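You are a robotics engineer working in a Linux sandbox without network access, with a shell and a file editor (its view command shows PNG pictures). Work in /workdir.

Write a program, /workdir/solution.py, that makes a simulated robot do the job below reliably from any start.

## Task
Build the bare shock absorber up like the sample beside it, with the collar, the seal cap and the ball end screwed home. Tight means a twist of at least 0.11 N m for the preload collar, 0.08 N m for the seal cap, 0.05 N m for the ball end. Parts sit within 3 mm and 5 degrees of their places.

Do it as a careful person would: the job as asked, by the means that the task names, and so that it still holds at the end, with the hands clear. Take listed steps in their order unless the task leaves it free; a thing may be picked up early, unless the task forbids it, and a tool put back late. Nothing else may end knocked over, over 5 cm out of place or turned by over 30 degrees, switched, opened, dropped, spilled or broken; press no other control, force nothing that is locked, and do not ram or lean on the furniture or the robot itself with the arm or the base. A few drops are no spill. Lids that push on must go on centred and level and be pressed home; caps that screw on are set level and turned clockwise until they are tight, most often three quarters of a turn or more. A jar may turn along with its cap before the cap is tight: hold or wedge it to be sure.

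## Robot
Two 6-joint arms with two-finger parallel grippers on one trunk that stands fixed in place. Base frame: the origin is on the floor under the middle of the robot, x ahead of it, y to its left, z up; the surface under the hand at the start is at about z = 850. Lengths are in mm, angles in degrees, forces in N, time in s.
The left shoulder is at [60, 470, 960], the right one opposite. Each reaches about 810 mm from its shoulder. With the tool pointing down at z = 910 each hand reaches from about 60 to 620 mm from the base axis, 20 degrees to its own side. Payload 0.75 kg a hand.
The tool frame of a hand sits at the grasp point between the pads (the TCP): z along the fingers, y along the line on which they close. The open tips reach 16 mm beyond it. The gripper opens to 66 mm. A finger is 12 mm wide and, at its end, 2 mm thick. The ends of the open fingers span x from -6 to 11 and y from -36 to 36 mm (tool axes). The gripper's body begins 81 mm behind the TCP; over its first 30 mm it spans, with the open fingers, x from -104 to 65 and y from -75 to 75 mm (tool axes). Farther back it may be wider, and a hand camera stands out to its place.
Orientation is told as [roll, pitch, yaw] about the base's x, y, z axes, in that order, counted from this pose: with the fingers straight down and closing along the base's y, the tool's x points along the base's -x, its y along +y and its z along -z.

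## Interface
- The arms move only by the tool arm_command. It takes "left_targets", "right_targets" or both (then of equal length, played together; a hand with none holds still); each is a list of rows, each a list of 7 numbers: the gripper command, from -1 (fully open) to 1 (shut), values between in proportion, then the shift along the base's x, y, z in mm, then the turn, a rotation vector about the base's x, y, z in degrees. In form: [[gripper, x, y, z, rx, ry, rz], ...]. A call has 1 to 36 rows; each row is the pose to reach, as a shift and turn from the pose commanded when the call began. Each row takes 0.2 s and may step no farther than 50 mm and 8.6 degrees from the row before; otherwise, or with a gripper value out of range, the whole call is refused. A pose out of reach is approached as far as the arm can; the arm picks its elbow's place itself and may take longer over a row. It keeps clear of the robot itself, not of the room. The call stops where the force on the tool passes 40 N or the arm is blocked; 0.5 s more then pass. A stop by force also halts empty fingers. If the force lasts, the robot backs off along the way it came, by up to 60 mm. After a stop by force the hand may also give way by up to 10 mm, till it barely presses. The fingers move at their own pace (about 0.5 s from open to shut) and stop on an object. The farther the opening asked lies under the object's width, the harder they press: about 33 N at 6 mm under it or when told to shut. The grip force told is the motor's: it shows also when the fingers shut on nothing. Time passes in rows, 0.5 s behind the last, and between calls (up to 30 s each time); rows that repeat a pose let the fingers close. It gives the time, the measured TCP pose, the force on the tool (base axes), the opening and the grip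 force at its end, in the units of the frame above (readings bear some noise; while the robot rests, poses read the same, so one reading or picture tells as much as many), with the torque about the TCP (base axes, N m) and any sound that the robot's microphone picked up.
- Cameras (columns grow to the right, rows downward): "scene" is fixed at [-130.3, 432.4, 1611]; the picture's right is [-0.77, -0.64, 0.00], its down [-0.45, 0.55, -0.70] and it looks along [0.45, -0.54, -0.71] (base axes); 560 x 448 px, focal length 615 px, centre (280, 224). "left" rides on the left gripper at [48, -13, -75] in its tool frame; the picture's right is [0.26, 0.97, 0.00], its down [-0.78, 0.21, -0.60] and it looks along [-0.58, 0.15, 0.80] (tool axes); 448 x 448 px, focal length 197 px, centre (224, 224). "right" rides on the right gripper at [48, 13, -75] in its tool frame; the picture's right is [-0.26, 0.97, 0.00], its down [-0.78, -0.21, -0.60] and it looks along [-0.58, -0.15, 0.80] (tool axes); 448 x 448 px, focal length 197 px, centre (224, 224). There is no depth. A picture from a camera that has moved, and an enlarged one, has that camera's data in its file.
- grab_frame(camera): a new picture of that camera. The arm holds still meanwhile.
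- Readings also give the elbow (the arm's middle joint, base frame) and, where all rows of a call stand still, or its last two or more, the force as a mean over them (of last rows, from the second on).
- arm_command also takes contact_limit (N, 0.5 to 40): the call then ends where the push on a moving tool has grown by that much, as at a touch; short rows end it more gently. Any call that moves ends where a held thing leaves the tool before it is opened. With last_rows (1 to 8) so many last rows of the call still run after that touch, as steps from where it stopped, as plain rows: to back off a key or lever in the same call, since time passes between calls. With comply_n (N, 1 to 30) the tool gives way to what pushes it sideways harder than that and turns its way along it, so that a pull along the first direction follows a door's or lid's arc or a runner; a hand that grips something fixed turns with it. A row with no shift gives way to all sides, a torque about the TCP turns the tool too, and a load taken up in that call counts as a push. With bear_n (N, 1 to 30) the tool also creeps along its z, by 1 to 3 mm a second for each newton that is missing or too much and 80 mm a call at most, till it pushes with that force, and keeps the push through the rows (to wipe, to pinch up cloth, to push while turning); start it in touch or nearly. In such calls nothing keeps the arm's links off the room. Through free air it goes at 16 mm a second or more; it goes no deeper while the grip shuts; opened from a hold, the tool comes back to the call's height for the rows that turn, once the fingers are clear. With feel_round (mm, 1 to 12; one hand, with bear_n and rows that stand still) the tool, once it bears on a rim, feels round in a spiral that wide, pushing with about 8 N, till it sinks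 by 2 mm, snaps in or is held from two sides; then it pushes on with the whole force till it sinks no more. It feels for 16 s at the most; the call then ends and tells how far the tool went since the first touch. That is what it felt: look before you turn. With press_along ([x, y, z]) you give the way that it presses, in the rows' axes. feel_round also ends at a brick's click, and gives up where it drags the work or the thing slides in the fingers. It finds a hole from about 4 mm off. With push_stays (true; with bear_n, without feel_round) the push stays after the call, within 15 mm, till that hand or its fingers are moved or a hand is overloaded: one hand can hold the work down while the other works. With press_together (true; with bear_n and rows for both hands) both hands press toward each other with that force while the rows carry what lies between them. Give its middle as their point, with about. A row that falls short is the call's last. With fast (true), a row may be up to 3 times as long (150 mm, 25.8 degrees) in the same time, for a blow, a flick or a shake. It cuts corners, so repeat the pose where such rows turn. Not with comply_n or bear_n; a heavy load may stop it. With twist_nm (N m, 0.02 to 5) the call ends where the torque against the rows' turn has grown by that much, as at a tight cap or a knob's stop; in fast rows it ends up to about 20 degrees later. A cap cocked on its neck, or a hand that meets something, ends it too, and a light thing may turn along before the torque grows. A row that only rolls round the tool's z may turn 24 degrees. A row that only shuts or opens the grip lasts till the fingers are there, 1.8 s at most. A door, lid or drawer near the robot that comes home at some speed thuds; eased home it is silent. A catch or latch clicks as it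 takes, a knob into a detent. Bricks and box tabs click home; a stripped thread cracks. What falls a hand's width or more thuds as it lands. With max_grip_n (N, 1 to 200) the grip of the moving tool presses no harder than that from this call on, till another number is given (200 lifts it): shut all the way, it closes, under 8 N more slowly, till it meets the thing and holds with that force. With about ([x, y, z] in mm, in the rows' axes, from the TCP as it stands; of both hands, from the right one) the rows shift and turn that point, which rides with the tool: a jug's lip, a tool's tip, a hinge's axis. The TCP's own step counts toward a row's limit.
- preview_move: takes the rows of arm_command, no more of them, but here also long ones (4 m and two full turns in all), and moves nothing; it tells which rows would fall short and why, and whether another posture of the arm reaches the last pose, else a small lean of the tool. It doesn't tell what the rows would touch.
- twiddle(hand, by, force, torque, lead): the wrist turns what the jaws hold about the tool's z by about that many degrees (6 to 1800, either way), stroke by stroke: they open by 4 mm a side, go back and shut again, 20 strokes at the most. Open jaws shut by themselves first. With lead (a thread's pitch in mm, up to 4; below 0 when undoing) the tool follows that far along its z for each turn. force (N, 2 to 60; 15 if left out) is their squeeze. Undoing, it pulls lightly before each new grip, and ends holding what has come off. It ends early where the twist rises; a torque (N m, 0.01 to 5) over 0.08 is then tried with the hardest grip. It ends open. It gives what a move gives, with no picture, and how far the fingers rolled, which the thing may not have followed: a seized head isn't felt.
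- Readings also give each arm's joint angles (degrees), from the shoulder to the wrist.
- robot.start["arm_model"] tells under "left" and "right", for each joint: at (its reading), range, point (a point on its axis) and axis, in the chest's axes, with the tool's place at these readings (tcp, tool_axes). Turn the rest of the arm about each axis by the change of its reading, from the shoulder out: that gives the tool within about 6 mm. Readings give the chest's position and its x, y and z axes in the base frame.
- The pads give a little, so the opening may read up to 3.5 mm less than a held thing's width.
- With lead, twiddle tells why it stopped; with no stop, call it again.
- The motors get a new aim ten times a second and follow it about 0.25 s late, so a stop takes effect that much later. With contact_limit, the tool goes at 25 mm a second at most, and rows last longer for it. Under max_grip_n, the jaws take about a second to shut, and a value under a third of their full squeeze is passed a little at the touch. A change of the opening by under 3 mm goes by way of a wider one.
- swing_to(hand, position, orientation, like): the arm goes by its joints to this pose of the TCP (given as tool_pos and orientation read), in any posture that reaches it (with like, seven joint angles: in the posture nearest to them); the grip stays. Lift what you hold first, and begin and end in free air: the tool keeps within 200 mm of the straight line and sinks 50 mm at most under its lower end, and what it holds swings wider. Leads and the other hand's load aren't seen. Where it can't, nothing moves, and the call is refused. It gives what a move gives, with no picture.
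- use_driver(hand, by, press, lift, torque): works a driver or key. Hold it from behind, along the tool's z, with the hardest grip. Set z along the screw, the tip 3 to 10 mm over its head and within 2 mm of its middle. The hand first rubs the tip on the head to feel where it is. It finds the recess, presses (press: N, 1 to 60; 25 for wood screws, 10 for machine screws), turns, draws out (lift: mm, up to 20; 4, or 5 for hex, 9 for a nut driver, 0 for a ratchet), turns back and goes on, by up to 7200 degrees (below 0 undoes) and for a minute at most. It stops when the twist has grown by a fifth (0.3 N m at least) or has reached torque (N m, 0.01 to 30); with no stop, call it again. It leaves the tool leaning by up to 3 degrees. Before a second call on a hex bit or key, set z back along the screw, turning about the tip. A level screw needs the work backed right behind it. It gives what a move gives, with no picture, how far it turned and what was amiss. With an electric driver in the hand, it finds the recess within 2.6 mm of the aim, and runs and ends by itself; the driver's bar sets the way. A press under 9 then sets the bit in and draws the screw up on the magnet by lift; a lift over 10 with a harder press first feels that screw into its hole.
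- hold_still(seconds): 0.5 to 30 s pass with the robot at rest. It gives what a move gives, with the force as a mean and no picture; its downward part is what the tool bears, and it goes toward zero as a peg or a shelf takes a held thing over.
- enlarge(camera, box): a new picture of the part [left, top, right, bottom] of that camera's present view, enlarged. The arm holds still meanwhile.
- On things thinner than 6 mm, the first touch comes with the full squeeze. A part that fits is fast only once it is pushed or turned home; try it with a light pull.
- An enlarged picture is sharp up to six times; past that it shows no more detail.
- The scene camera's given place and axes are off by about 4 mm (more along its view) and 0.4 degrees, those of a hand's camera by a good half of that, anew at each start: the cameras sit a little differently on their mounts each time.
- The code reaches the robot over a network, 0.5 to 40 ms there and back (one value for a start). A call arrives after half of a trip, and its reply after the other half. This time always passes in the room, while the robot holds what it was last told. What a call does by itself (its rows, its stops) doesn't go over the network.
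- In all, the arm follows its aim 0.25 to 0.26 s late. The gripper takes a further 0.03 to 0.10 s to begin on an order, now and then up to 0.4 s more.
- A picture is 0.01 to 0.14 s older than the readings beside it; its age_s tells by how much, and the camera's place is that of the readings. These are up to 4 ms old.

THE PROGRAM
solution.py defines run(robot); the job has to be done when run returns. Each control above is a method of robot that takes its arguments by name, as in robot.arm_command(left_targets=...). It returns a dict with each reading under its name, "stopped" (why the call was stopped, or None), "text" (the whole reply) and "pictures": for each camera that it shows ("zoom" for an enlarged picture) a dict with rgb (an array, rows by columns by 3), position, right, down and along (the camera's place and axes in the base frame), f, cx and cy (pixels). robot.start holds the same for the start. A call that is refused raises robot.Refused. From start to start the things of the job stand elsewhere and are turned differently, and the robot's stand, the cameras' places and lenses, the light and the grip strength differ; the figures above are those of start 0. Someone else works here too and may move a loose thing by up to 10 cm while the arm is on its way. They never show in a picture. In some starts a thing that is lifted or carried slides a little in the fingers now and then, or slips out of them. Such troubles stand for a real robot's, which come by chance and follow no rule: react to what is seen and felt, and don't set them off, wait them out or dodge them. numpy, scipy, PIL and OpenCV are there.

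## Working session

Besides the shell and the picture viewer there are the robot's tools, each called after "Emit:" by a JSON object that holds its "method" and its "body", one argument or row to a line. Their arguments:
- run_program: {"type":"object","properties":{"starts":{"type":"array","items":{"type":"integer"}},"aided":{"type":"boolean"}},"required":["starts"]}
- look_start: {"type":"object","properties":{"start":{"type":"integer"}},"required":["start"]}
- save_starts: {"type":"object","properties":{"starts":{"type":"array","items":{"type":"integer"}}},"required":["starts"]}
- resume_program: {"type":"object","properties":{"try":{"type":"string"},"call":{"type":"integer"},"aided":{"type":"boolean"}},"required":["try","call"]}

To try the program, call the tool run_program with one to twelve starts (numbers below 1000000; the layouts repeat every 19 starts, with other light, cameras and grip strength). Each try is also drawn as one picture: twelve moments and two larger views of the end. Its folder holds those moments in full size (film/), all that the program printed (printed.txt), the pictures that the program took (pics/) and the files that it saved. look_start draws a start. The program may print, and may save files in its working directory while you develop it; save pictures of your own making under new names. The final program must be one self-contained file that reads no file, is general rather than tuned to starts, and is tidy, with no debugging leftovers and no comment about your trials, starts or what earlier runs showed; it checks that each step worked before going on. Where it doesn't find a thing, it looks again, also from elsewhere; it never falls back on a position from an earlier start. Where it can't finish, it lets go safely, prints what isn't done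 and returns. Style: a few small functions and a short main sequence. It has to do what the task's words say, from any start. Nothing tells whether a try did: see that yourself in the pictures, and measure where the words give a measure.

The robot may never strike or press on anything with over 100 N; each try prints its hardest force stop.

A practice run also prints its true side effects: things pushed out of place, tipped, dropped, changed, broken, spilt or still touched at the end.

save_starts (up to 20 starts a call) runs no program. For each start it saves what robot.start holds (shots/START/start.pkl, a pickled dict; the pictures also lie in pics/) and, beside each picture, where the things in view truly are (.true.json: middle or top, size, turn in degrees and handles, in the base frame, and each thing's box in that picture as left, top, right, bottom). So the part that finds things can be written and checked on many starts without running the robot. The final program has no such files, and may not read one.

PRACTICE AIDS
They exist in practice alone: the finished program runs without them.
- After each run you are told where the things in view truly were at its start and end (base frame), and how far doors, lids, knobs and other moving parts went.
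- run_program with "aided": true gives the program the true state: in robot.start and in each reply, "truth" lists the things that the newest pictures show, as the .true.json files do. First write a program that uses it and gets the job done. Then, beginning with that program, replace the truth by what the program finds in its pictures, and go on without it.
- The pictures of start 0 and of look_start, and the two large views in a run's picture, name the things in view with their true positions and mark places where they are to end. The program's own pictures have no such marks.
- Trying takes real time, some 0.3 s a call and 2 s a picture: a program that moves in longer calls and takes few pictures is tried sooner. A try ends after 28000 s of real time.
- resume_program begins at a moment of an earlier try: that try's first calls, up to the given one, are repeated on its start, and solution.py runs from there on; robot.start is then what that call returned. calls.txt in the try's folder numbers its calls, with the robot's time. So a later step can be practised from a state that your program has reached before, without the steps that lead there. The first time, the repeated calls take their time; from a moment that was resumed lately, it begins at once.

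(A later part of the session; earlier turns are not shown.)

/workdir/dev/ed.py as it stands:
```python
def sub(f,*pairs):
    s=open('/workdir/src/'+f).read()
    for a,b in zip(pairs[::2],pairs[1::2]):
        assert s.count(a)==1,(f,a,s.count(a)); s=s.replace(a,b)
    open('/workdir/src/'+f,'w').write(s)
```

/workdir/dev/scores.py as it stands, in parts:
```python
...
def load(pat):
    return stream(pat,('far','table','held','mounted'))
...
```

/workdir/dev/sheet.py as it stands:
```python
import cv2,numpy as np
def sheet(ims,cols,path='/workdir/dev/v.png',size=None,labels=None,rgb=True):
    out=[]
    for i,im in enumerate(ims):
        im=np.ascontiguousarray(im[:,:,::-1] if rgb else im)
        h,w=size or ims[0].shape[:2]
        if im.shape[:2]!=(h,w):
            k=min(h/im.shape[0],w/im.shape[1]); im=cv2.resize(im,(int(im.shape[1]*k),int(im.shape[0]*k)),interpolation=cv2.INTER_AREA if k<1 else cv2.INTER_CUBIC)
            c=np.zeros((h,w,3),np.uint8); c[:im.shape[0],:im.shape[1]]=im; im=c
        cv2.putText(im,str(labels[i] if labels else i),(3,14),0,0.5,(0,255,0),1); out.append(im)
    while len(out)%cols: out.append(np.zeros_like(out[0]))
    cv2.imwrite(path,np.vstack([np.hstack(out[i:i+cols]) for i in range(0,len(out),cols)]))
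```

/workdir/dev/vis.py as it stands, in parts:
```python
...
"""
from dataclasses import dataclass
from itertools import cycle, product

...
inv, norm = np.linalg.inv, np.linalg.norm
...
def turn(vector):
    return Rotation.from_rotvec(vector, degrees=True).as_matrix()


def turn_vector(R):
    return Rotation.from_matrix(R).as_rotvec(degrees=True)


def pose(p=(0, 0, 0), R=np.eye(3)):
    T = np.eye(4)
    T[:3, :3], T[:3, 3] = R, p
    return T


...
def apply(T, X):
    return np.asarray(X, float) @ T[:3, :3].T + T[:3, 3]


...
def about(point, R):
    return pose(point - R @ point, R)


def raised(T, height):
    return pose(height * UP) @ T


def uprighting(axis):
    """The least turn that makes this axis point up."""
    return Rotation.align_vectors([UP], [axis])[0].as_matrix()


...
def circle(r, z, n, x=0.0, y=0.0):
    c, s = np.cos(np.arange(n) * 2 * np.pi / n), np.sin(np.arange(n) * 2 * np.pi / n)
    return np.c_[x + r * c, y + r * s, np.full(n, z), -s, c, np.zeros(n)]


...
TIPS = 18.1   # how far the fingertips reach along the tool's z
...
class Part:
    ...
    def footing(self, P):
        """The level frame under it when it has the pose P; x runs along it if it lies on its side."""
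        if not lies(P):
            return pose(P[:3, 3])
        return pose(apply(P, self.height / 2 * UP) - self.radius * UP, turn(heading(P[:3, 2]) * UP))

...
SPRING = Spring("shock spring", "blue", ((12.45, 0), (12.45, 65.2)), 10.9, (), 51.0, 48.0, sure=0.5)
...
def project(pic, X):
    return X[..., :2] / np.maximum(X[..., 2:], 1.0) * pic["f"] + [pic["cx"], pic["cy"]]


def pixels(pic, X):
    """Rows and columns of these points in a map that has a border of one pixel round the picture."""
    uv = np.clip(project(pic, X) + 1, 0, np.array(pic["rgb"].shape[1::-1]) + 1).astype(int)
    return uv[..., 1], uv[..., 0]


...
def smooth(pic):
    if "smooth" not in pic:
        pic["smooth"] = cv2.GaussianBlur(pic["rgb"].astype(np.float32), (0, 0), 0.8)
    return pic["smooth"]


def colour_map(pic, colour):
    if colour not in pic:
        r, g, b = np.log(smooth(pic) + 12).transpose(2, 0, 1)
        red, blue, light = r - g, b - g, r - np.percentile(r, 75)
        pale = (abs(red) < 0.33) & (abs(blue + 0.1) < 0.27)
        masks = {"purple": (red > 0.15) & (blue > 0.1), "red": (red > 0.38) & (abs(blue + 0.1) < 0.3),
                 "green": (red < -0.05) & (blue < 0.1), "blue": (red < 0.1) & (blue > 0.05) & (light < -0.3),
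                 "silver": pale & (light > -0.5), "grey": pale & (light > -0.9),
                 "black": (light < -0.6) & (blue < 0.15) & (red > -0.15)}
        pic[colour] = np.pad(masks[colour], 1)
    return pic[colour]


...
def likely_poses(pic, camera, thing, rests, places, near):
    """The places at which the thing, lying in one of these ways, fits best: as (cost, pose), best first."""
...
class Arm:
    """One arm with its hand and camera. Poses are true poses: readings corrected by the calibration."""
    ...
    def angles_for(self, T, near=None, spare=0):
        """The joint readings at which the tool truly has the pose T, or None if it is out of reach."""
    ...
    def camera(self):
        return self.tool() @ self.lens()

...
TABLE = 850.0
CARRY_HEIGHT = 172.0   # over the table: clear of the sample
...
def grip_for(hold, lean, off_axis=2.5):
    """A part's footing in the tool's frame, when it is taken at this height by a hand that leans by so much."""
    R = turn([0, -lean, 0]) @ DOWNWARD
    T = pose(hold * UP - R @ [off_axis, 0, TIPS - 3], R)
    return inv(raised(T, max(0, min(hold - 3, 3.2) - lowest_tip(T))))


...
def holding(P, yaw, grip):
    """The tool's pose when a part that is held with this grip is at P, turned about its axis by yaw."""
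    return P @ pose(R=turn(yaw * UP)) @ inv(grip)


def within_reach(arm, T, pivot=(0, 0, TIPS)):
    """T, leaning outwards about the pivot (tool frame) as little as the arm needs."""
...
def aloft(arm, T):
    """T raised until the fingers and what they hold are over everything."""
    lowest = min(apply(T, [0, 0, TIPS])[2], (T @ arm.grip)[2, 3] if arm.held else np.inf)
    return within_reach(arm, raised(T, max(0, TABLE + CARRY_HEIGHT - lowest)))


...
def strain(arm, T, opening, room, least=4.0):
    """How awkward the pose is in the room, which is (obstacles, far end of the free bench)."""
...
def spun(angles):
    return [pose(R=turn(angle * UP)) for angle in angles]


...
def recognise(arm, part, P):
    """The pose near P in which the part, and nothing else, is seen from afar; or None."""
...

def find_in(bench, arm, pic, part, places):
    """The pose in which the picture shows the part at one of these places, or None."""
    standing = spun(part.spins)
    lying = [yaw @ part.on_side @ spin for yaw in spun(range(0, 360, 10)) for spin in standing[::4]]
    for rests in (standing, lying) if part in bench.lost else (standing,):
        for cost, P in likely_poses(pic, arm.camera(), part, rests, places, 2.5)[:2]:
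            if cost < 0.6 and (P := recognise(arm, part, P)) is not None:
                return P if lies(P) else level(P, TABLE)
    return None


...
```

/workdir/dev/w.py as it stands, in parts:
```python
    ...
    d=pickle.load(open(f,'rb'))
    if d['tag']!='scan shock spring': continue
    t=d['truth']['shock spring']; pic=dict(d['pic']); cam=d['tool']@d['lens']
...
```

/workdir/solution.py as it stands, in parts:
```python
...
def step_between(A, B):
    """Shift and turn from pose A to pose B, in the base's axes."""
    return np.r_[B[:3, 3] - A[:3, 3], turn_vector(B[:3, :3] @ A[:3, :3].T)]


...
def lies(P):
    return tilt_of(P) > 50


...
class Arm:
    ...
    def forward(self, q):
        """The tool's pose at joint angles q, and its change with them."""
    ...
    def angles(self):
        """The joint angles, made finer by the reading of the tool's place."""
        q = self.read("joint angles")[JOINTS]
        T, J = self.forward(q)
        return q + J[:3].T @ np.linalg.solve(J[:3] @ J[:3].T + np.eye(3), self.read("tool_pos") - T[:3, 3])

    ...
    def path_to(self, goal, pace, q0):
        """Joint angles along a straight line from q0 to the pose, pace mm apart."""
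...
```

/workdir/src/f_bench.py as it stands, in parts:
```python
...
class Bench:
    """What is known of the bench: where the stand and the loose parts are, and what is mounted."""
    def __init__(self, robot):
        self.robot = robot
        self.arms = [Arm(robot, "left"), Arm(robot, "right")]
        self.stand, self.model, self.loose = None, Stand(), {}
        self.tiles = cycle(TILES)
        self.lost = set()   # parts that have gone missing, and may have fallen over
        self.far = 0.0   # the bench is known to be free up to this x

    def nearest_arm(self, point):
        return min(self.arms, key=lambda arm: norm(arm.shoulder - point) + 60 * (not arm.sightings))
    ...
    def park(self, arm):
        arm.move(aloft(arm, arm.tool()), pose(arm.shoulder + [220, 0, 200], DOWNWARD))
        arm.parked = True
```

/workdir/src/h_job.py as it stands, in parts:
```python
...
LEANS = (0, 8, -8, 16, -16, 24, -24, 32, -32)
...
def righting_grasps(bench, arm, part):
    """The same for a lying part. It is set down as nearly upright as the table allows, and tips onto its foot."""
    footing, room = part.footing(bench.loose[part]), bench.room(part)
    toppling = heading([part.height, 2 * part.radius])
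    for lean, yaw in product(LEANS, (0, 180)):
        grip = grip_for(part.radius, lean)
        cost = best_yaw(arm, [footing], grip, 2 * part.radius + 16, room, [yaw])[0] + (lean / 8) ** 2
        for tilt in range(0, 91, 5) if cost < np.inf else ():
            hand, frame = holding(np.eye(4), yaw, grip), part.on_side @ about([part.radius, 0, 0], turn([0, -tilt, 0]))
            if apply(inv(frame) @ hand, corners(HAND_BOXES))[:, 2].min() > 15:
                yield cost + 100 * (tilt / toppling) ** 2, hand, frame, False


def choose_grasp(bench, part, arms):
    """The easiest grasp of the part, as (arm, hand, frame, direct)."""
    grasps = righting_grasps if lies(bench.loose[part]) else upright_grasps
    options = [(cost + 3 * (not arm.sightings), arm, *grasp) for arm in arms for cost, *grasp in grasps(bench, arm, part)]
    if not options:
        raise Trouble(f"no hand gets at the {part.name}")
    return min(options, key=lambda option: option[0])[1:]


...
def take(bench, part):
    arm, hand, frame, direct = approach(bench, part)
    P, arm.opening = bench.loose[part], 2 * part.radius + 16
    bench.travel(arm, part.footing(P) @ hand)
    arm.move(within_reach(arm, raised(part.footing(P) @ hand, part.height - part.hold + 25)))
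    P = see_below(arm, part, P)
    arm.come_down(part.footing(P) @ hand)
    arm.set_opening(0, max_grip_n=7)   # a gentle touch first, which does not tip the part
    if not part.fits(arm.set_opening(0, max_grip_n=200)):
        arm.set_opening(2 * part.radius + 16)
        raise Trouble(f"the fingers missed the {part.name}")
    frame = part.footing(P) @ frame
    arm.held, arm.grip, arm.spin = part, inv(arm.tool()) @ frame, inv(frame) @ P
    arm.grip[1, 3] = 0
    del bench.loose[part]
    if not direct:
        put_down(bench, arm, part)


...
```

View /workdir/dev/v.png

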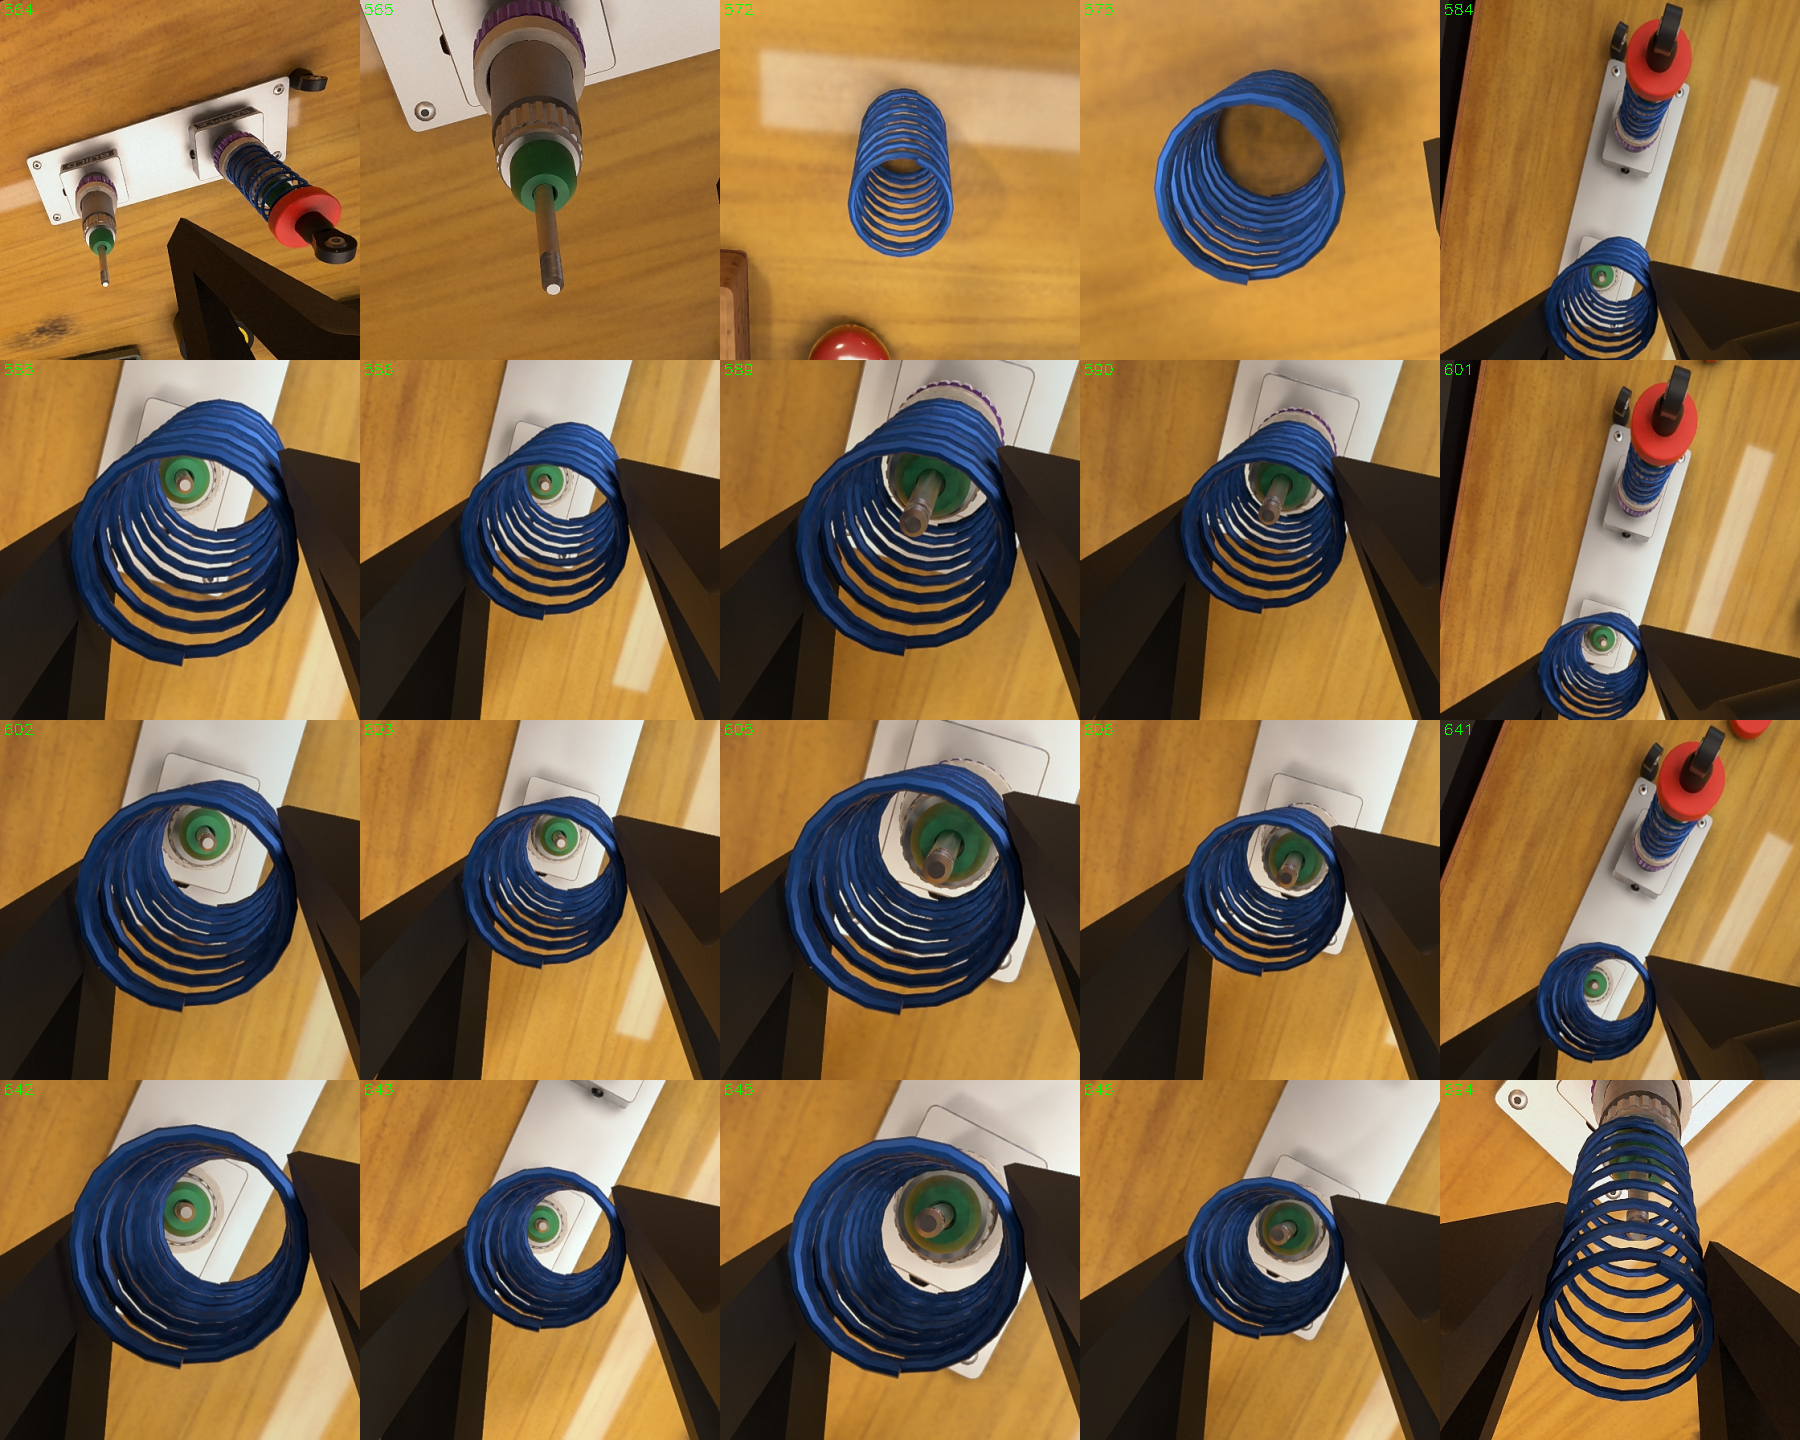

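```bash
cd /workdir/runs; for f in 0{2[0-9],3[0-1]}_start*/log.txt; do awk -v f=$f '/GRASP shock spring/{g=$0} /PUT ON shock spring/{p=1; n++; if(!g0) g0=g} /TROUBLE in lower.*shock spring/{t++} END{if(g0) print f, g0, "tries",n,"trouble",t+0}' $f; done 2>/dev/null | awk '{print}' | sed 's/GRASP shock spring//' | awk '{for(i=1;i<=NF;i++) if($i=="lean") l=$(i+1); c[l]++; t[l]+=$NF; n[l]+=$(NF-2)} END{for(l in c) print "lean",l,"runs",c[l],"tries",n[l],"trouble",t[l]}'; grep -h "GRASP shock spring" 031_start*/log.txt | head; grep -l "spring does not go down" */printed.txt
```

```text
lean -24 runs 4 tries 4 trouble 0
lean -0 runs 17 tries 17 trouble 0
lean 8 runs 6 tries 6 trouble 0
lean -8 runs 9 tries 9 trouble 0
lean 16 runs 8 tries 8 trouble 0
027_start1008/printed.txt
032_start3010/printed.txt
```

```bash
cd /workdir/dev; cat test_lying.py; cat lystat.py; cat ed.py; cat ../mkvis.sh; cat ../runs/034_start*/printed.txt; ls *.py
```

```text
from vis import *; import vis,pickle,glob,time
from sheet import sheet
class FakeArm:
    def __init__(s,d): s.d=d; s.pic=dict(d['pic'])
    def camera(s): return s.d['tool']@s.d['lens']
    def look(s,*a,**k): return s.pic
class B: lost=set(PARTS)
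ims=[];labels=[]
def draw(pic, T, shape):
    im = pic['rgb'].copy()
    for u, v in in_picture(pic, T, shape(inv(T)[:3, 3]))[1]: im[int(v):int(v)+2, int(u):int(u)+2] = (0,255,0)
    return im
_l=vis.likeness; L=[]
def lk(*a): r=_l(*a); L.append(round(r,2)); return r
vis.likeness=lk
for f in sorted(glob.glob('/workdir/runs/023_start*/t*.pkl')):
    d=pickle.load(open(f,'rb'))
    if not d['tag'].startswith('lying'): continue
    part=next(p for p in PARTS if p.name==d['tag'][6:]); t=d['truth'][part.name]
    arm=FakeArm(d); c=np.array(t['centre'])*[1,1,0]+[0,0,TABLE]; t0=time.time(); L.clear()
    P=find_in(B,arm,arm.pic,part,grid(c,30,30,0.5))
    print(f[-17:],part.name,t['centre'],t['yaw'],t['tilt'],L,P is not None and (apply(P,part.height/2*UP).round(),round(heading(P[:3,2])),round(tilt_of(P))),'%.1fs'%(time.time()-t0))
    ims.append(draw(arm.pic,inv(arm.camera())@P,part.shape) if P is not None else arm.pic['rgb']); labels.append(f[-12:-4])
sheet(ims,6,size=(256,256),labels=labels)
from vis import *; import vis,pickle,glob,sys
from sheet import sheet
rows=[]
for f in sorted(glob.glob(f'/workdir/runs/{sys.argv[1]}_start*/t*.pkl')):
    d=pickle.load(open(f,'rb'))
    if not d['tag'].startswith('far') or d['doubt'][3]<1: continue
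    part=next(p for p in PARTS if p.name==d['tag'][4:]); t=d['truth'].get(part.name); pic=dict(d['pic'])
    P=d['tool']@d['lens']@d['T']; mid=apply(P,part.height/2*UP)
    true=t is not None and norm(mid-t['centre'])<20
    rows.append((part.name,true,t['tilt'] if true else None,round(likeness(pic,part.shape,d['T']),2),round(d['share'],2),round(colour_share(pic,part,d['T']),2),round(tilt_of(P)),f[-13:-4],d))
rows.sort(key=lambda r:(r[0],r[1],-r[3]))
ims=[];lab=[]
for name in sorted({r[0] for r in rows}):
    for true in (True,False):
        sel=[r for r in rows if r[0]==name and r[1]==true]
        print(name,true,len(sel),' '.join(f'{r[3]}/{r[4]}/{r[5]}/{r[6]}'+(f'({r[2]})' if true else '') for r in sel[:16]))
        for r in sel[:(6 if true else 12)]:
            if r[3]<.45: continue
            d=r[-1]; part=next(p for p in PARTS if p.name==name); im=d['pic']['rgb'].copy(); T=d['T']
            for u,v in in_picture(d['pic'],T,part.shape(inv(T)[:3,3]))[1]: im[int(v):int(v)+2,int(u):int(u)+2]=(0,255,0)
            ims.append(im[84:364,84:364]); lab.append(f'{true} {r[3]} {r[7]}')
sheet(ims[:40],8,size=(190,190),labels=lab)
def sub(f,*pairs):
    s=open('/workdir/src/'+f).read()
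    for a,b in zip(pairs[::2],pairs[1::2]):
        assert s.count(a)==1,(f,a,s.count(a)); s=s.replace(a,b)
    open('/workdir/src/'+f,'w').write(s)
cd /workdir; cat src/a_geometry.py src/b_shapes.py src/c_vision.py src/d_arm.py src/e_plan.py src/f_bench.py src/g_see.py src/h_job.py > dev/vis.py
spacer ring: tilt 0 z 854.0 -> 0 ['seen upright'] 22s
ball end: tilt 97 z 855.0 -> 0 ['righted', 'seen upright'] 114s
seal cap: tilt 180 z 856.0 -> 180 ['the seal cap is no longer where it was', 'the seal cap is no longer where it was', 'no hand gets at the seal cap', 'no hand gets at the seal cap', 'no hand gets at the seal cap', 'no hand gets at the seal cap'] 410s
bump stop: tilt 90 z 856.0 -> 0 ['righted', 'seen upright'] 77s
spring cup: tilt 0 z 856.0 -> 0 ['seen upright'] 18s
shock spring: tilt 90 z 13.0 -> 90 ['unfound'] 382s
preload collar: tilt 0 z 854.0 -> 0 ['seen upright'] 20s
shock spring: tilt 111 z 856.0 -> 111 ['unfound'] 333s
seal cap: tilt 90 z 860.0 -> 90 ['the left arm was held up', 'the left arm was held up', 'the left arm was held up', 'the left arm was held up', 'the left arm was held up', 'the left arm was held up'] 329s
bump stop not tipped stopped in row 15 (left hand): the held thing left the tool; the commanded pose is now the measured one
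ball end not tipped the right arm was held up
.tool()), aloft(arm, T))
    ~~~~~~~~^^^^^^^^^^^^^^^^^^^^^^^^^^^^^^^^^^^^^^^
  File "solution.py", line 1369, in g
    try: r=f(*a,**k)
           ~^^^^^^^^
  File "solution.py", line 610, in move
    self.play(path[1:], touching)
    ~~~~~~~~~^^^^^^^^^^^^^^^^^^^^
  File "solution.py", line 1369, in g
    try: r=f(*a,**k)
           ~^^^^^^^^
  File "solution.py", line 585, in play
    self.send(commands)
    ~~~~~~~~~^^^^^^^^^^
  File "solution.py", line 576, in send
    raise Trouble(self.reading["stopped"] or f"the {self.side} arm was held up")
<run_path>.Trouble: the right arm was held up

bump stop: tilt 90 z 856.0 -> 0 ['righted', 'seen upright'] 137s
preload collar: tilt 0 z 854.0 -> 0 ['seen upright'] 18s
seal cap: tilt 90 z 860.0 -> 90 ['no hand gets at the seal cap', 'no hand gets at the seal cap', 'no hand gets at the seal cap', 'no hand gets at the seal cap', 'no hand gets at the seal cap', 'no hand gets at the seal cap'] 4s
ball end: tilt 97 z 855.0 -> 0 ['righted', 'seen upright'] 100s
spring cup: tilt 0 z 856.0 -> 0 ['seen upright'] 17s
shock spring: tilt 90 z 863.0 -> 90 ['unfound'] 308s
spring cup: tilt 0 z 856.0 -> 0 ['seen upright'] 47s
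ball end: tilt 87 z 856.0 -> 0 ['righted', 'seen upright'] 162s
shock spring: tilt 90 z 863.0 -> 0 ['righted', 'the left arm does not reach [ 442.  426.', 'the left arm does not reach [ 442.  426.', 'the left arm does not reach [ 442.  426.', 'the left arm does not reach [ 442.  426.', 'the left arm does not reach [ 442.  426.'] 104s
bump stop not tipped the left arm does not reach [ 442.  426. 1032.]
seal cap not tipped the left arm does not reach [ 442.  426. 1032.]
preload collar not tipped the left arm does not reach [ 442.  426. 1032.]
The left hand could not be taken away: the left arm does not reach [ 442.  426. 1032.].
shock spring: tilt 90 z 863.0 -> 90 ['unfound'] 329s
spacer ring: tilt 0 z 854.0 -> 0 ['seen upright'] 13s
spring cup: tilt 0 z 856.0 -> 0 ['seen upright'] 24s
ball end not tipped stopped in row 2 (right hand): the force on the tool passed its limit at 40 N (the readings are from after the stop); the commanded pose is now the measured one
ile "solution.py", line 846, in travel
    arm.move(aloft(arm, arm.tool()), aloft(arm, T))
    ~~~~~~~~^^^^^^^^^^^^^^^^^^^^^^^^^^^^^^^^^^^^^^^
  File "solution.py", line 1369, in g
    try: r=f(*a,**k)
           ~^^^^^^^^
  File "solution.py", line 609, in move
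    path += self.path_to(goal, pace, path[-1]) + [self.angles_for(goal)] * (goal is not goals[-1])
            ~~~~~~~~~~~~^^^^^^^^^^^^^^^^^^^^^^
  File "solution.py", line 594, in path_to
    raise Trouble(f"the {self.side} arm does not reach {goal[:3, 3].round()}")
<run_path>.Trouble: the right arm does not reach [ 385. -174. 1042.]

seal cap: tilt 180 z 856.0 -> 180 ['the seal cap is no longer where it was', 'no hand gets at the seal cap', 'no hand gets at the seal cap', 'no hand gets at the seal cap', 'no hand gets at the seal cap', 'no hand gets at the seal cap'] 287s
spacer ring not tipped the right arm does not reach [ 219.  -49. 1046.]
ball end: tilt 97 z 855.0 -> 97 ['righted', 'righted', 'righted', 'the ball end does not show under the han', 'righted', 'righted'] 617s
bump stop: tilt 90 z 856.0 -> 0 ['righted', 'seen upright'] 86s
shock spring not tipped the right arm does not reach [ 389. -164. 1095.]
ile "solution.py", line 846, in travel
    arm.move(aloft(arm, arm.tool()), aloft(arm, T))
    ~~~~~~~~^^^^^^^^^^^^^^^^^^^^^^^^^^^^^^^^^^^^^^^
  File "solution.py", line 1369, in g
    try: r=f(*a,**k)
           ~^^^^^^^^
  File "solution.py", line 609, in move
    path += self.path_to(goal, pace, path[-1]) + [self.angles_for(goal)] * (goal is not goals[-1])
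            ~~~~~~~~~~~~^^^^^^^^^^^^^^^^^^^^^^
  File "solution.py", line 594, in path_to
    raise Trouble(f"the {self.side} arm does not reach {goal[:3, 3].round()}")
<run_path>.Trouble: the right arm does not reach [ 389. -164. 1095.]

accept.py
accept2.py
an1.py
an2.py
an3.py
base.py
col.py
colfit.py
data.py
drift.py
e1.py
e2.py
ed.py
fingmask.py
fit2.py
fit3.py
fit4.py
fitfing.py
fitgen.py
fitparts.py
fitstand.py
fric.py
geo.py
kin.py
layouts.py
light.py
lystat.py
m1.py
mont.py
plan_test.py
planchk.py
plays.py
rise.py
rough.py
sag.py
scores.py
screws.py
settles.py
settles2.py
settles3.py
settles4.py
sheet.py
show.py
showfit.py
slides.py
spins.py
test_find.py
test_held.py
test_lying.py
test_stand.py
trk.py
vis.py
w.py
widefit.py
zfit.py
```

```bash
cd /workdir/runs; grep -n -E "GRASP|TROUBLE in (move|take|put_down)|FOUND|RESULT|call [0-9]+ arm|TIPPED" 034_start4001/log.txt | cut -c1-330 | sed -n '1,200p' | grep -v "FOUND shock spring None" | head -70
```

```text
45:  76.6 GRASP preload collar right yaw 50 lean 32 direct False lies False tilt 21
54:  83.9 GRASP preload collar right yaw 50 lean 32 direct False lies False tilt 21
65: 115.0 TIPPED preload collar
71: 125.3 FOUND preload collar (array([235., -56., 850.]), 'head -90 tilt 0') true [232.0, -48.0, 854.0] yaw -178.0 tilt 0 age 0
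72: 125.3 GRASP preload collar left yaw -70 lean -0 direct True lies False tilt 90
85: 134.9 FOUND preload collar (array([238., -55., 850.]), 'head -7 tilt 0') true [232.0, -48.0, 854.0] yaw -178.0 tilt 0 age 0
86: 134.9 GRASP preload collar left yaw -70 lean -0 direct True lies False tilt 90
87: 134.9 RESULT preload collar: tilt 0 z 854.0 -> 0 ['seen upright'] 20s
89: 134.9 GRASP shock spring right yaw 40 lean 32 direct False lies False tilt 21
100: 150.5 GRASP shock spring right yaw 40 lean 32 direct False lies False tilt 21
111: 185.6 TIPPED shock spring
160: 518.4 RESULT shock spring: tilt 111 z 856.0 -> 111 ['unfound'] 333s
162: 518.4 GRASP seal cap left yaw 90 lean -32 direct False lies False tilt 14
170: 542.7 GRASP seal cap left yaw 90 lean -32 direct False lies False tilt 14
181: 575.7 TIPPED seal cap
190: 584.8 FOUND seal cap None true [216.0, 318.0, 860.0] yaw 67.0 tilt 90 age 0
195: 600.1 FOUND seal cap None true [216.0, 318.0, 860.0] yaw 67.0 tilt 90 age 0
202: 613.4 FOUND seal cap None true [216.0, 318.0, 860.0] yaw 67.0 tilt 90 age 0
207: 626.6 FOUND seal cap None true [216.0, 318.0, 860.0] yaw 67.0 tilt 90 age 0
214: 637.4 FOUND seal cap None true [216.0, 318.0, 860.0] yaw 67.0 tilt 90 age 0
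219: 651.4 FOUND seal cap None true [216.0, 318.0, 860.0] yaw 67.0 tilt 90 age 0
226: 664.2 FOUND seal cap (array([220., 312., 850.]), 'head -23 tilt 92') true [216.0, 318.0, 860.0] yaw 67.0 tilt 90 age 0
228: 664.2 GRASP seal cap left yaw -0 lean -32 direct False lies True tilt 15
246: 675.6 FOUND seal cap (array([222., 311., 849.]), 'head 157 tilt 90') true [216.0, 318.0, 860.0] yaw 67.0 tilt 90 age 0
247: 675.6 GRASP seal cap left yaw -0 lean -32 direct False lies True tilt 15
250: 696.3    call 184 arm_command stopped: None ["left hand out of reach, approached as far as the arm can: row 1 (row 1: the arm would meet the robot's body; short by 5.0 mm and 0.0 degrees)"]
252: 696.3 TROUBLE in move : the left arm was held up
253: 696.3 TROUBLE in take : the left arm was held up
255: 696.3 GRASP seal cap left yaw -0 lean -32 direct False lies True tilt 15
271: 705.9 FOUND seal cap (array([220., 312., 847.]), 'head 157 tilt 90') true [216.0, 318.0, 860.0] yaw 67.0 tilt 90 age 0
272: 705.9 GRASP seal cap left yaw -0 lean -32 direct False lies True tilt 15
275: 728.7    call 195 arm_command stopped: None ["left hand out of reach, approached as far as the arm can: row 3 (row 3: the arm would meet the robot's body; short by 8.0 mm and 0.0 degrees)"]
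276: 729.4    call 196 arm_command stopped: None ["left hand out of reach, approached as far as the arm can: row 1 (row 1: the arm would meet the robot's body; short by 9.0 mm and 1.0 degrees)"]
277: 730.1    call 197 arm_command stopped: None ["left hand out of reach, approached as far as the arm can: row 1 (row 1: the arm would meet the robot's body; short by 9.0 mm and 1.0 degrees)"]
278: 730.8    call 198 arm_command stopped: None ["left hand out of reach, approached as far as the arm can: row 1 (row 1: the arm would meet the robot's body; short by 10.0 mm and 1.0 degrees)"]
280: 730.8 TROUBLE in move : the left arm was held up
283: 730.8 TROUBLE in take : the left arm was held up
285: 730.8 GRASP seal cap left yaw -0 lean -32 direct False lies True tilt 15
303: 740.7 FOUND seal cap None true [216.0, 318.0, 860.0] yaw 67.0 tilt 90 age 0
304: 740.7 GRASP seal cap left yaw -0 lean -32 direct False lies True tilt 15
317: 756.8 FOUND seal cap (array([224., 310., 848.]), 'head 157 tilt 91') true [216.0, 318.0, 860.0] yaw 67.0 tilt 90 age 0
318: 756.8 GRASP seal cap left yaw -0 lean -32 direct False lies True tilt 15
321: 781.6    call 216 arm_command stopped: None ["left hand out of reach, approached as far as the arm can: row 2 (row 2: the arm would meet the robot's body; short by 9.0 mm and 0.0 degrees)"]
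322: 782.4    call 217 arm_command stopped: None ["left hand out of reach, approached as far as the arm can: row 1 (row 1: the arm would meet the robot's body; short by 9.0 mm and 1.0 degrees)"]
323: 783.1    call 218 arm_command stopped: None ["left hand out of reach, approached as far as the arm can: row 1 (row 1: the arm would meet the robot's body; short by 9.0 mm and 1.0 degrees)"]
324: 783.8    call 219 arm_command stopped: None ["left hand out of reach, approached as far as the arm can: row 1 (row 1: the arm would meet the robot's body; short by 9.0 mm and 1.0 degrees)"]
326: 783.8 TROUBLE in move : the left arm was held up
329: 783.8 TROUBLE in take : the left arm was held up
331: 783.8 GRASP seal cap left yaw -0 lean -32 direct False lies True tilt 15
347: 793.5 FOUND seal cap (array([220., 311., 847.]), 'head 157 tilt 90') true [216.0, 318.0, 860.0] yaw 67.0 tilt 90 age 0
348: 793.5 GRASP seal cap left yaw -0 lean -32 direct False lies True tilt 15
351: 816.4    call 230 arm_command stopped: None ["left hand out of reach, approached as far as the arm can: row 2 (row 2: the arm would meet the robot's body; short by 11.0 mm and 0.0 degrees)"]
352: 817.1    call 231 arm_command stopped: None ["left hand out of reach, approached as far as the arm can: row 1 (row 1: the arm would meet the robot's body; short by 10.0 mm and 1.0 degrees)"]
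354: 817.1 TROUBLE in move : the left arm was held up
357: 817.1 TROUBLE in take : the left arm was held up
359: 817.1 GRASP seal cap left yaw -0 lean -32 direct False lies True tilt 15
377: 827.0 FOUND seal cap None true [216.0, 318.0, 860.0] yaw 67.0 tilt 90 age 0
378: 827.0 GRASP seal cap left yaw -0 lean -32 direct False lies True tilt 15
391: 843.0 FOUND seal cap (array([224., 309., 848.]), 'head 157 tilt 90') true [216.0, 318.0, 860.0] yaw 67.0 tilt 90 age 0
392: 843.0 GRASP seal cap left yaw -0 lean -32 direct False lies True tilt 15
395: 869.0    call 249 arm_command stopped: None ["left hand out of reach, approached as far as the arm can: row 3 (row 3: the arm would meet the robot's body; short by 11.0 mm and 0.0 degrees)"]
396: 869.7    call 250 arm_command stopped: None ["left hand out of reach, approached as far as the arm can: row 1 (row 1: the arm would meet the robot's body; short by 13.0 mm and 1.0 degrees)"]
397: 870.4    call 251 arm_command stopped: None ["left hand out of reach, approached as far as the arm can: row 1 (row 1: the arm would meet the robot's body; short by 12.0 mm and 2.0 degrees)"]
399: 870.4 TROUBLE in move : the left arm was held up
402: 870.4 TROUBLE in take : the left arm was held up
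404: 870.4 GRASP seal cap left yaw -0 lean -32 direct False lies True tilt 15
422: 880.1 FOUND seal cap (array([221., 311., 847.]), 'head 157 tilt 90') true [216.0, 318.0, 860.0] yaw 67.0 tilt 90 age 0
423: 880.1 GRASP seal cap left yaw -0 lean -32 direct False lies True tilt 15
426: 903.8    call 263 arm_command stopped: None ["left hand out of reach, approached as far as the arm can: row 3 (row 3: the arm would meet the robot's body; short by 10.0 mm and 1.0 degrees)"]
427: 904.5    call 264 arm_command stopped: None ["left hand out of reach, approached as far as the arm can: row 1 (row 1: the arm would meet the robot's body; short by 12.0 mm and 1.0 degrees)"]
```

```bash
cd /workdir; bash mkvis.sh; cd dev; cat > w2.py <<'E'
from vis import *; import vis,pickle,glob,sys,time
from sheet import sheet
ims=[];lab=[]
for f in sorted(glob.glob('/workdir/runs/034_start400[0-5]/s*.pkl')):
    d=pickle.load(open(f,'rb'))
    if d['tag']!='scan shock spring': continue
    t=d['truth']['shock spring']; pic=dict(d['pic']); cam=d['tool']@d['lens']
    if t['tilt']<80 or t['centre'][2]<800: continue
    u,v=project(pic,apply(inv(cam),t['centre']))
    if 30<u<418 and 30<v<418:
        r,g,b=np.log(smooth(pic)+12).transpose(2,0,1); red,blue,light=r-g,b-g,r-np.percentile(r,75)
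        m1=(red < 0.1) & (blue > 0.05) & (light < -0.3)
        m2=(red < 0.25) & (blue > -0.05) & (light < -0.3)
        hue=blue-red; m3=(hue-cv2.blur(hue,(15,15))>0.15)&(light<-0.3)&(hue>-0.6)|m1
        for im in(pic['rgb'],m1,m2,m3): ims.append(im if im.ndim==3 else np.repeat(im[:,:,None],3,2).astype(np.uint8)*255); lab.append(f[-13:-4])
print(len(ims))
sheet(ims[:40],8,size=(240,240),labels=lab)
E
python w2.py
```

```text
32
```

View /workdir/dev/v.png

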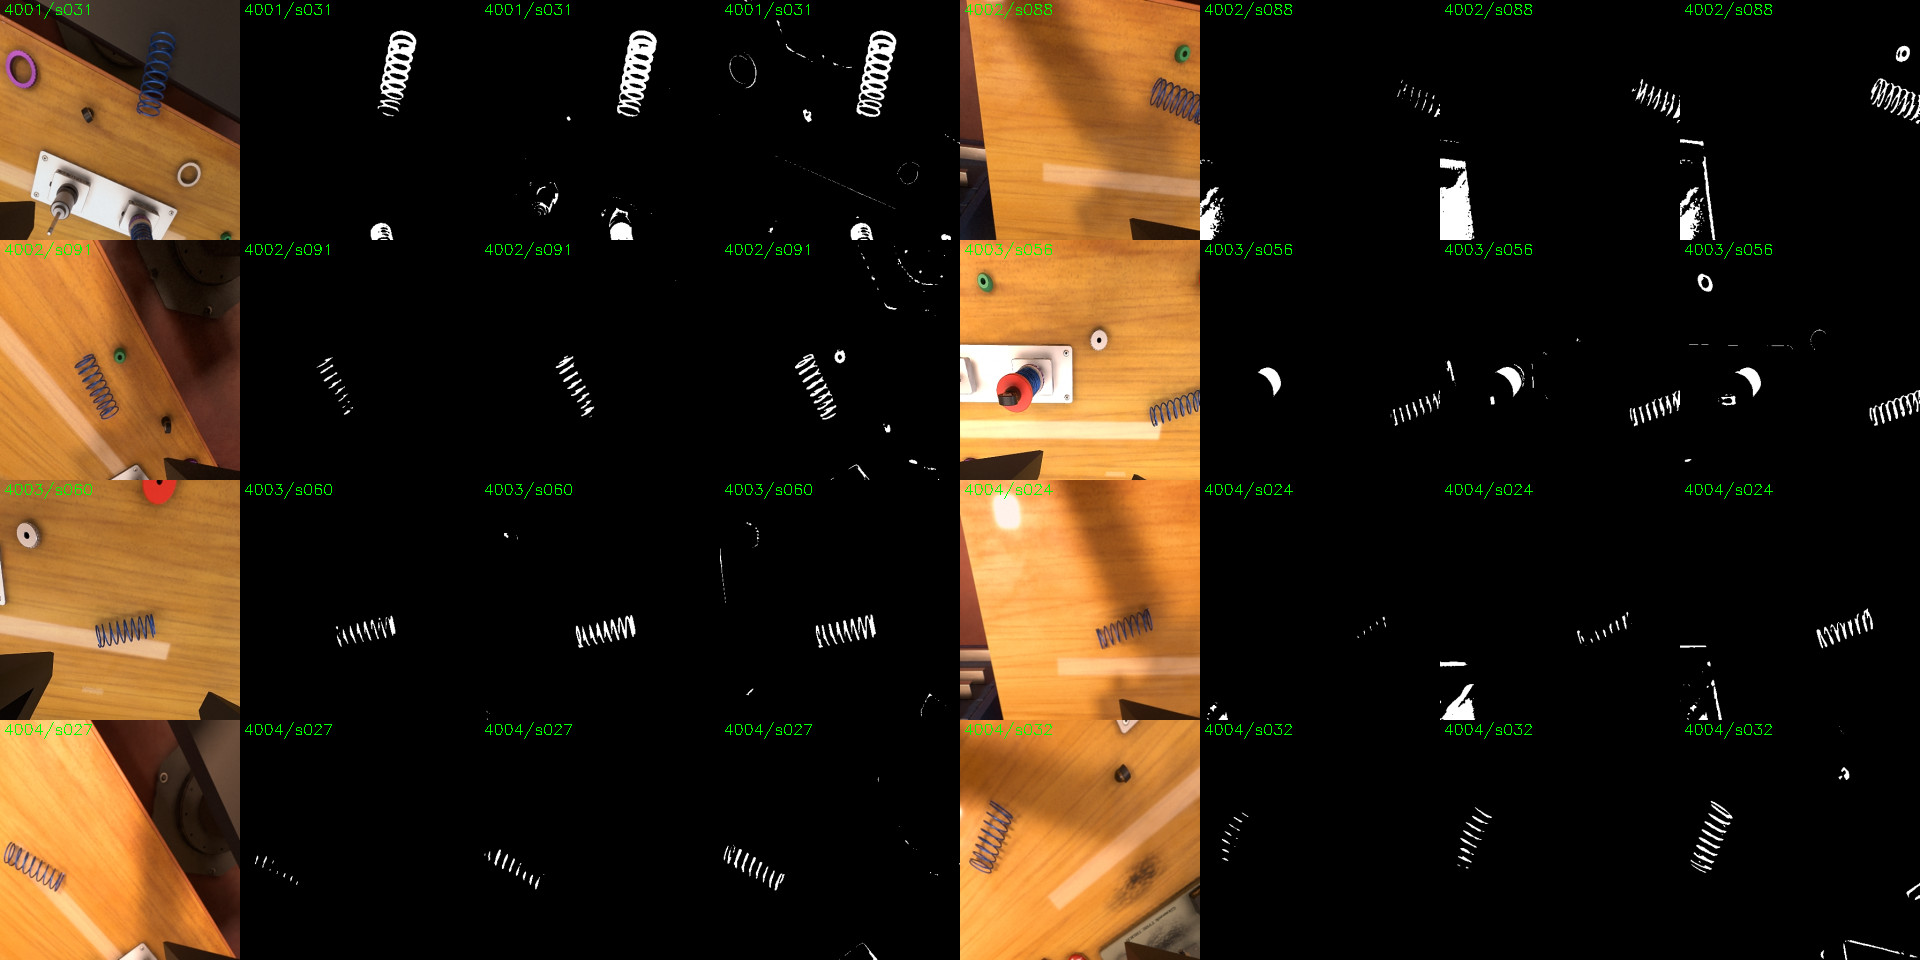

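```bash
cd /workdir/dev; cat > /tmp/e.py <<'E'
import sys; sys.path.insert(0,'/workdir/dev')
from ed import sub
sub('c_vision.py',
'''        masks = {"purple": (red > 0.15) & (blue > 0.1), "red": (red > 0.38) & (abs(blue + 0.1) < 0.3),
                 "green": (red < -0.05) & (blue < 0.1), "blue": (red < 0.1) & (blue > 0.05) & (light < -0.3),
                 "silver": pale & (light > -0.5), "grey": pale & (light > -0.9),
                 "black": (light < -0.6) & (blue < 0.15) & (red > -0.15)}
''',
'''        bluer = (b - r > -0.6) & (b - r > cv2.blur(b - r, (15, 15)) + 0.15)   # thin wire blends with its ground
        masks = {"purple": (red > 0.15) & (blue > 0.1), "red": (red > 0.38) & (abs(blue + 0.1) < 0.3),
                 "green": (red < -0.05) & (blue < 0.1), "blue": ((red < 0.1) & (blue > 0.05) | bluer) & (light < -0.3),
                 "silver": pale & (light > -0.5), "grey": pale & (light > -0.9),
                 "black": (light < -0.6) & (blue < 0.15) & (red > -0.15), "wood": (red > 0.08) & (blue < -0.27)}
''')
sub('g_see.py',
'''def find_in(bench, arm, pic, part, places):''',
'''def in_the_open(pic, camera, part, P):
    """Whether the picture shows the table all round the part."""
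    around = circle(np.hypot(part.radius, part.height / 2) + 5, part.radius, 40)[:, :3]
    return colour_map(pic, "wood")[pixels(pic, apply(inv(camera) @ part.footing(P), around))].mean() > 0.76


def find_in(bench, arm, pic, part, places):''',
'''        for cost, P in likely_poses(pic, arm.camera(), part, rests, places, 2.5)[:2]:
            if cost < 0.6 and (P := recognise(arm, part, P)) is not None:
''',
'''        likely = (P for cost, P in likely_poses(pic, camera, part, rests, places, 2.5)
                  if cost < 0.6 and (rests is standing or in_the_open(pic, camera, part, P)))
        for guess in islice(likely, 2):
            if (P := recognise(arm, part, guess)) is not None:
''',
'''    standing = spun(part.spins)
''','''    camera, standing = arm.camera(), spun(part.spins)
''')
sub('a_geometry.py','import cycle, product','import cycle, islice, product','from dataclasses import dataclass\n','from collections import Counter\nfrom dataclasses import dataclass\n')
sub('e_plan.py',
'''    """T raised until the fingers and what they hold are over everything."""
    lowest = min(apply(T, [0, 0, TIPS])[2], (T @ arm.grip)[2, 3] if arm.held else np.inf)
    return within_reach(arm, raised(T, max(0, TABLE + CARRY_HEIGHT - lowest)))
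''',
'''    """T raised until the fingers and what they hold are over everything, and straightened if the wrist needs it."""
    for share in np.linspace(0, 1, 11):
        high = about(apply(T, [0, 0, TIPS]), turn(share * turn_vector(uprighting(-T[:3, 2])))) @ T
        lowest = min(apply(high, [0, 0, TIPS])[2], (high @ arm.grip)[2, 3] if arm.held else np.inf)
        high = within_reach(arm, raised(high, max(0, TABLE + CARRY_HEIGHT - lowest)))
        if arm.angles_for(high) is not None:
            break
    return high
''')
E
python /tmp/e.py; cd ..; bash mkvis.sh; cd dev; cat > alofttest.py <<'E'
from vis import *; import vis,pickle
start=pickle.load(open('/workdir/shots/0/start.pkl','rb'))
class R: start=start
rng=np.random.default_rng(0)
for side in('left','right'):
    arm=Arm(R,side); n=bad=old=0; badl=[]
    while n<1500:
        lean=rng.choice(range(-40,49,8)); p=np.array([rng.uniform(200,480),rng.uniform(-500,500),850]); yaw=rng.uniform(-180,180)
        hold=rng.choice([5,48]); grip=grip_for(hold,lean); T=holding(pose(p),yaw,grip)
        if strain(arm,T,40,(np.array([[0,0,0,1.]]),999))==np.inf or arm.angles_for(T,spare=3) is None: continue
        n+=1; arm.held,arm.grip=SPRING,grip
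        o=within_reach(arm,raised(T,172)); old+=arm.angles_for(o) is None
        A=aloft(arm,T)
        if arm.angles_for(A) is None: bad+=1; badl.append((int(lean),p[:2].round().tolist(),round(yaw),int(hold)))
    print(side,n,'old bad',old,'new bad',bad,badl[:10])
E
time python alofttest.py
```

```text
left 1500 old bad 70 new bad 0 []
right 1500 old bad 68 new bad 0 []
real	0m22.035s
user	0m22.110s
sys	0m0.080s
```

```bash
cd /workdir; cat > /tmp/e.py <<'E'
import sys; sys.path.insert(0,'/workdir/dev')
from ed import sub
sub('f_bench.py',
'''        self.far = 0.0   # the bench is known to be free up to this x
''','''        self.far = 0.0   # the bench is known to be free up to this x
        self.tried = Counter()   # grasps by part, arm and lean
''')
sub('h_job.py',
'''    for lean, yaw in product(LEANS, (0, 180)):''','''    for lean, yaw in product(range(-40, 49, 8), (0, 180)):''',
'''    """The easiest grasp of the part, as (arm, hand, frame, direct)."""
    grasps = righting_grasps if lies(bench.loose[part]) else upright_grasps
    options = [(cost + 3 * (not arm.sightings), arm, *grasp) for arm in arms for cost, *grasp in grasps(bench, arm, part)]
    if not options:
''','''    """The easiest grasp of the part that has not let the hand down, as (arm, hand, frame, direct)."""
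    grasps, options = righting_grasps if lies(bench.loose[part]) else upright_grasps, []
    for arm in arms:
        for cost, hand, *rest in grasps(bench, arm, part):
            cost += 3 * (not arm.sightings) + 20 * (bench.tried[part, arm, hand[2, 2].round(2)] // 2)
            options.append((cost, arm, hand, *rest))
    if not options:
        del bench.loose[part]
''',
'''    P, arm.opening = bench.loose[part], 2 * part.radius + 16
''','''    P, arm.opening = bench.loose[part], 2 * part.radius + 16
    bench.tried[part, arm, hand[2, 2].round(2)] += 1
''')
E
python /tmp/e.py
cat > src/exp9.py <<'E'


def _run(robot):
    bench=Bench(robot); rng=np.random.default_rng(0); out=[]
    for arm in bench.arms: bench.park(arm)
    for arm in bench.arms:
        n=0
        while n<350:
            lean=rng.choice(range(-40,49,8)); p=np.array([rng.uniform(170,290),np.sign(arm.shoulder[1])*rng.uniform(-150,480),850]); yaw=rng.uniform(-180,180)
            grip=grip_for(6,lean); T=holding(pose(p),yaw,grip)
            if strain(arm,T,40,(np.array([[0,0,0,1.]]),999))==np.inf or arm.angles_for(T,spare=3) is None: continue
            n+=1; A=aloft(arm,T); path=arm.path_to(A,150,arm.angles()); m=len(path); path+=arm.path_to(T,30,path[-1])
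            origin=arm.forward(arm.command)[0]; path=path[-36:]
            r=robot.preview_move(**{arm.side+'_targets':[[-1,*step_between(origin,arm.forward(q)[0])] for q in path]})
            out.append((arm.side,T,lean,yaw,m,len(path),r['text']))
    pickle.dump(out,open('prev.pkl','wb'))
E
./mk.sh src/exp9.py; cat mk.sh; tail -3 solution.py
```

```text
#!/bin/bash
cd /workdir; cat src/a_geometry.py src/b_shapes.py src/c_vision.py src/d_arm.py src/e_plan.py src/f_bench.py src/g_see.py src/h_job.py src/z_dev.py "$@" > solution.py; python3 -c "import solution"
            r=robot.preview_move(**{arm.side+'_targets':[[-1,*step_between(origin,arm.forward(q)[0])] for q in path]})
            out.append((arm.side,T,lean,yaw,m,len(path),r['text']))
    pickle.dump(out,open('prev.pkl','wb'))
```

```bash
cd /workdir; sed -i 's/hand\[2, 2\].round(2)/hand[2, 0].round(2)/' src/h_job.py; ./mk.sh src/exp9.py
```

```text
(no output)
```

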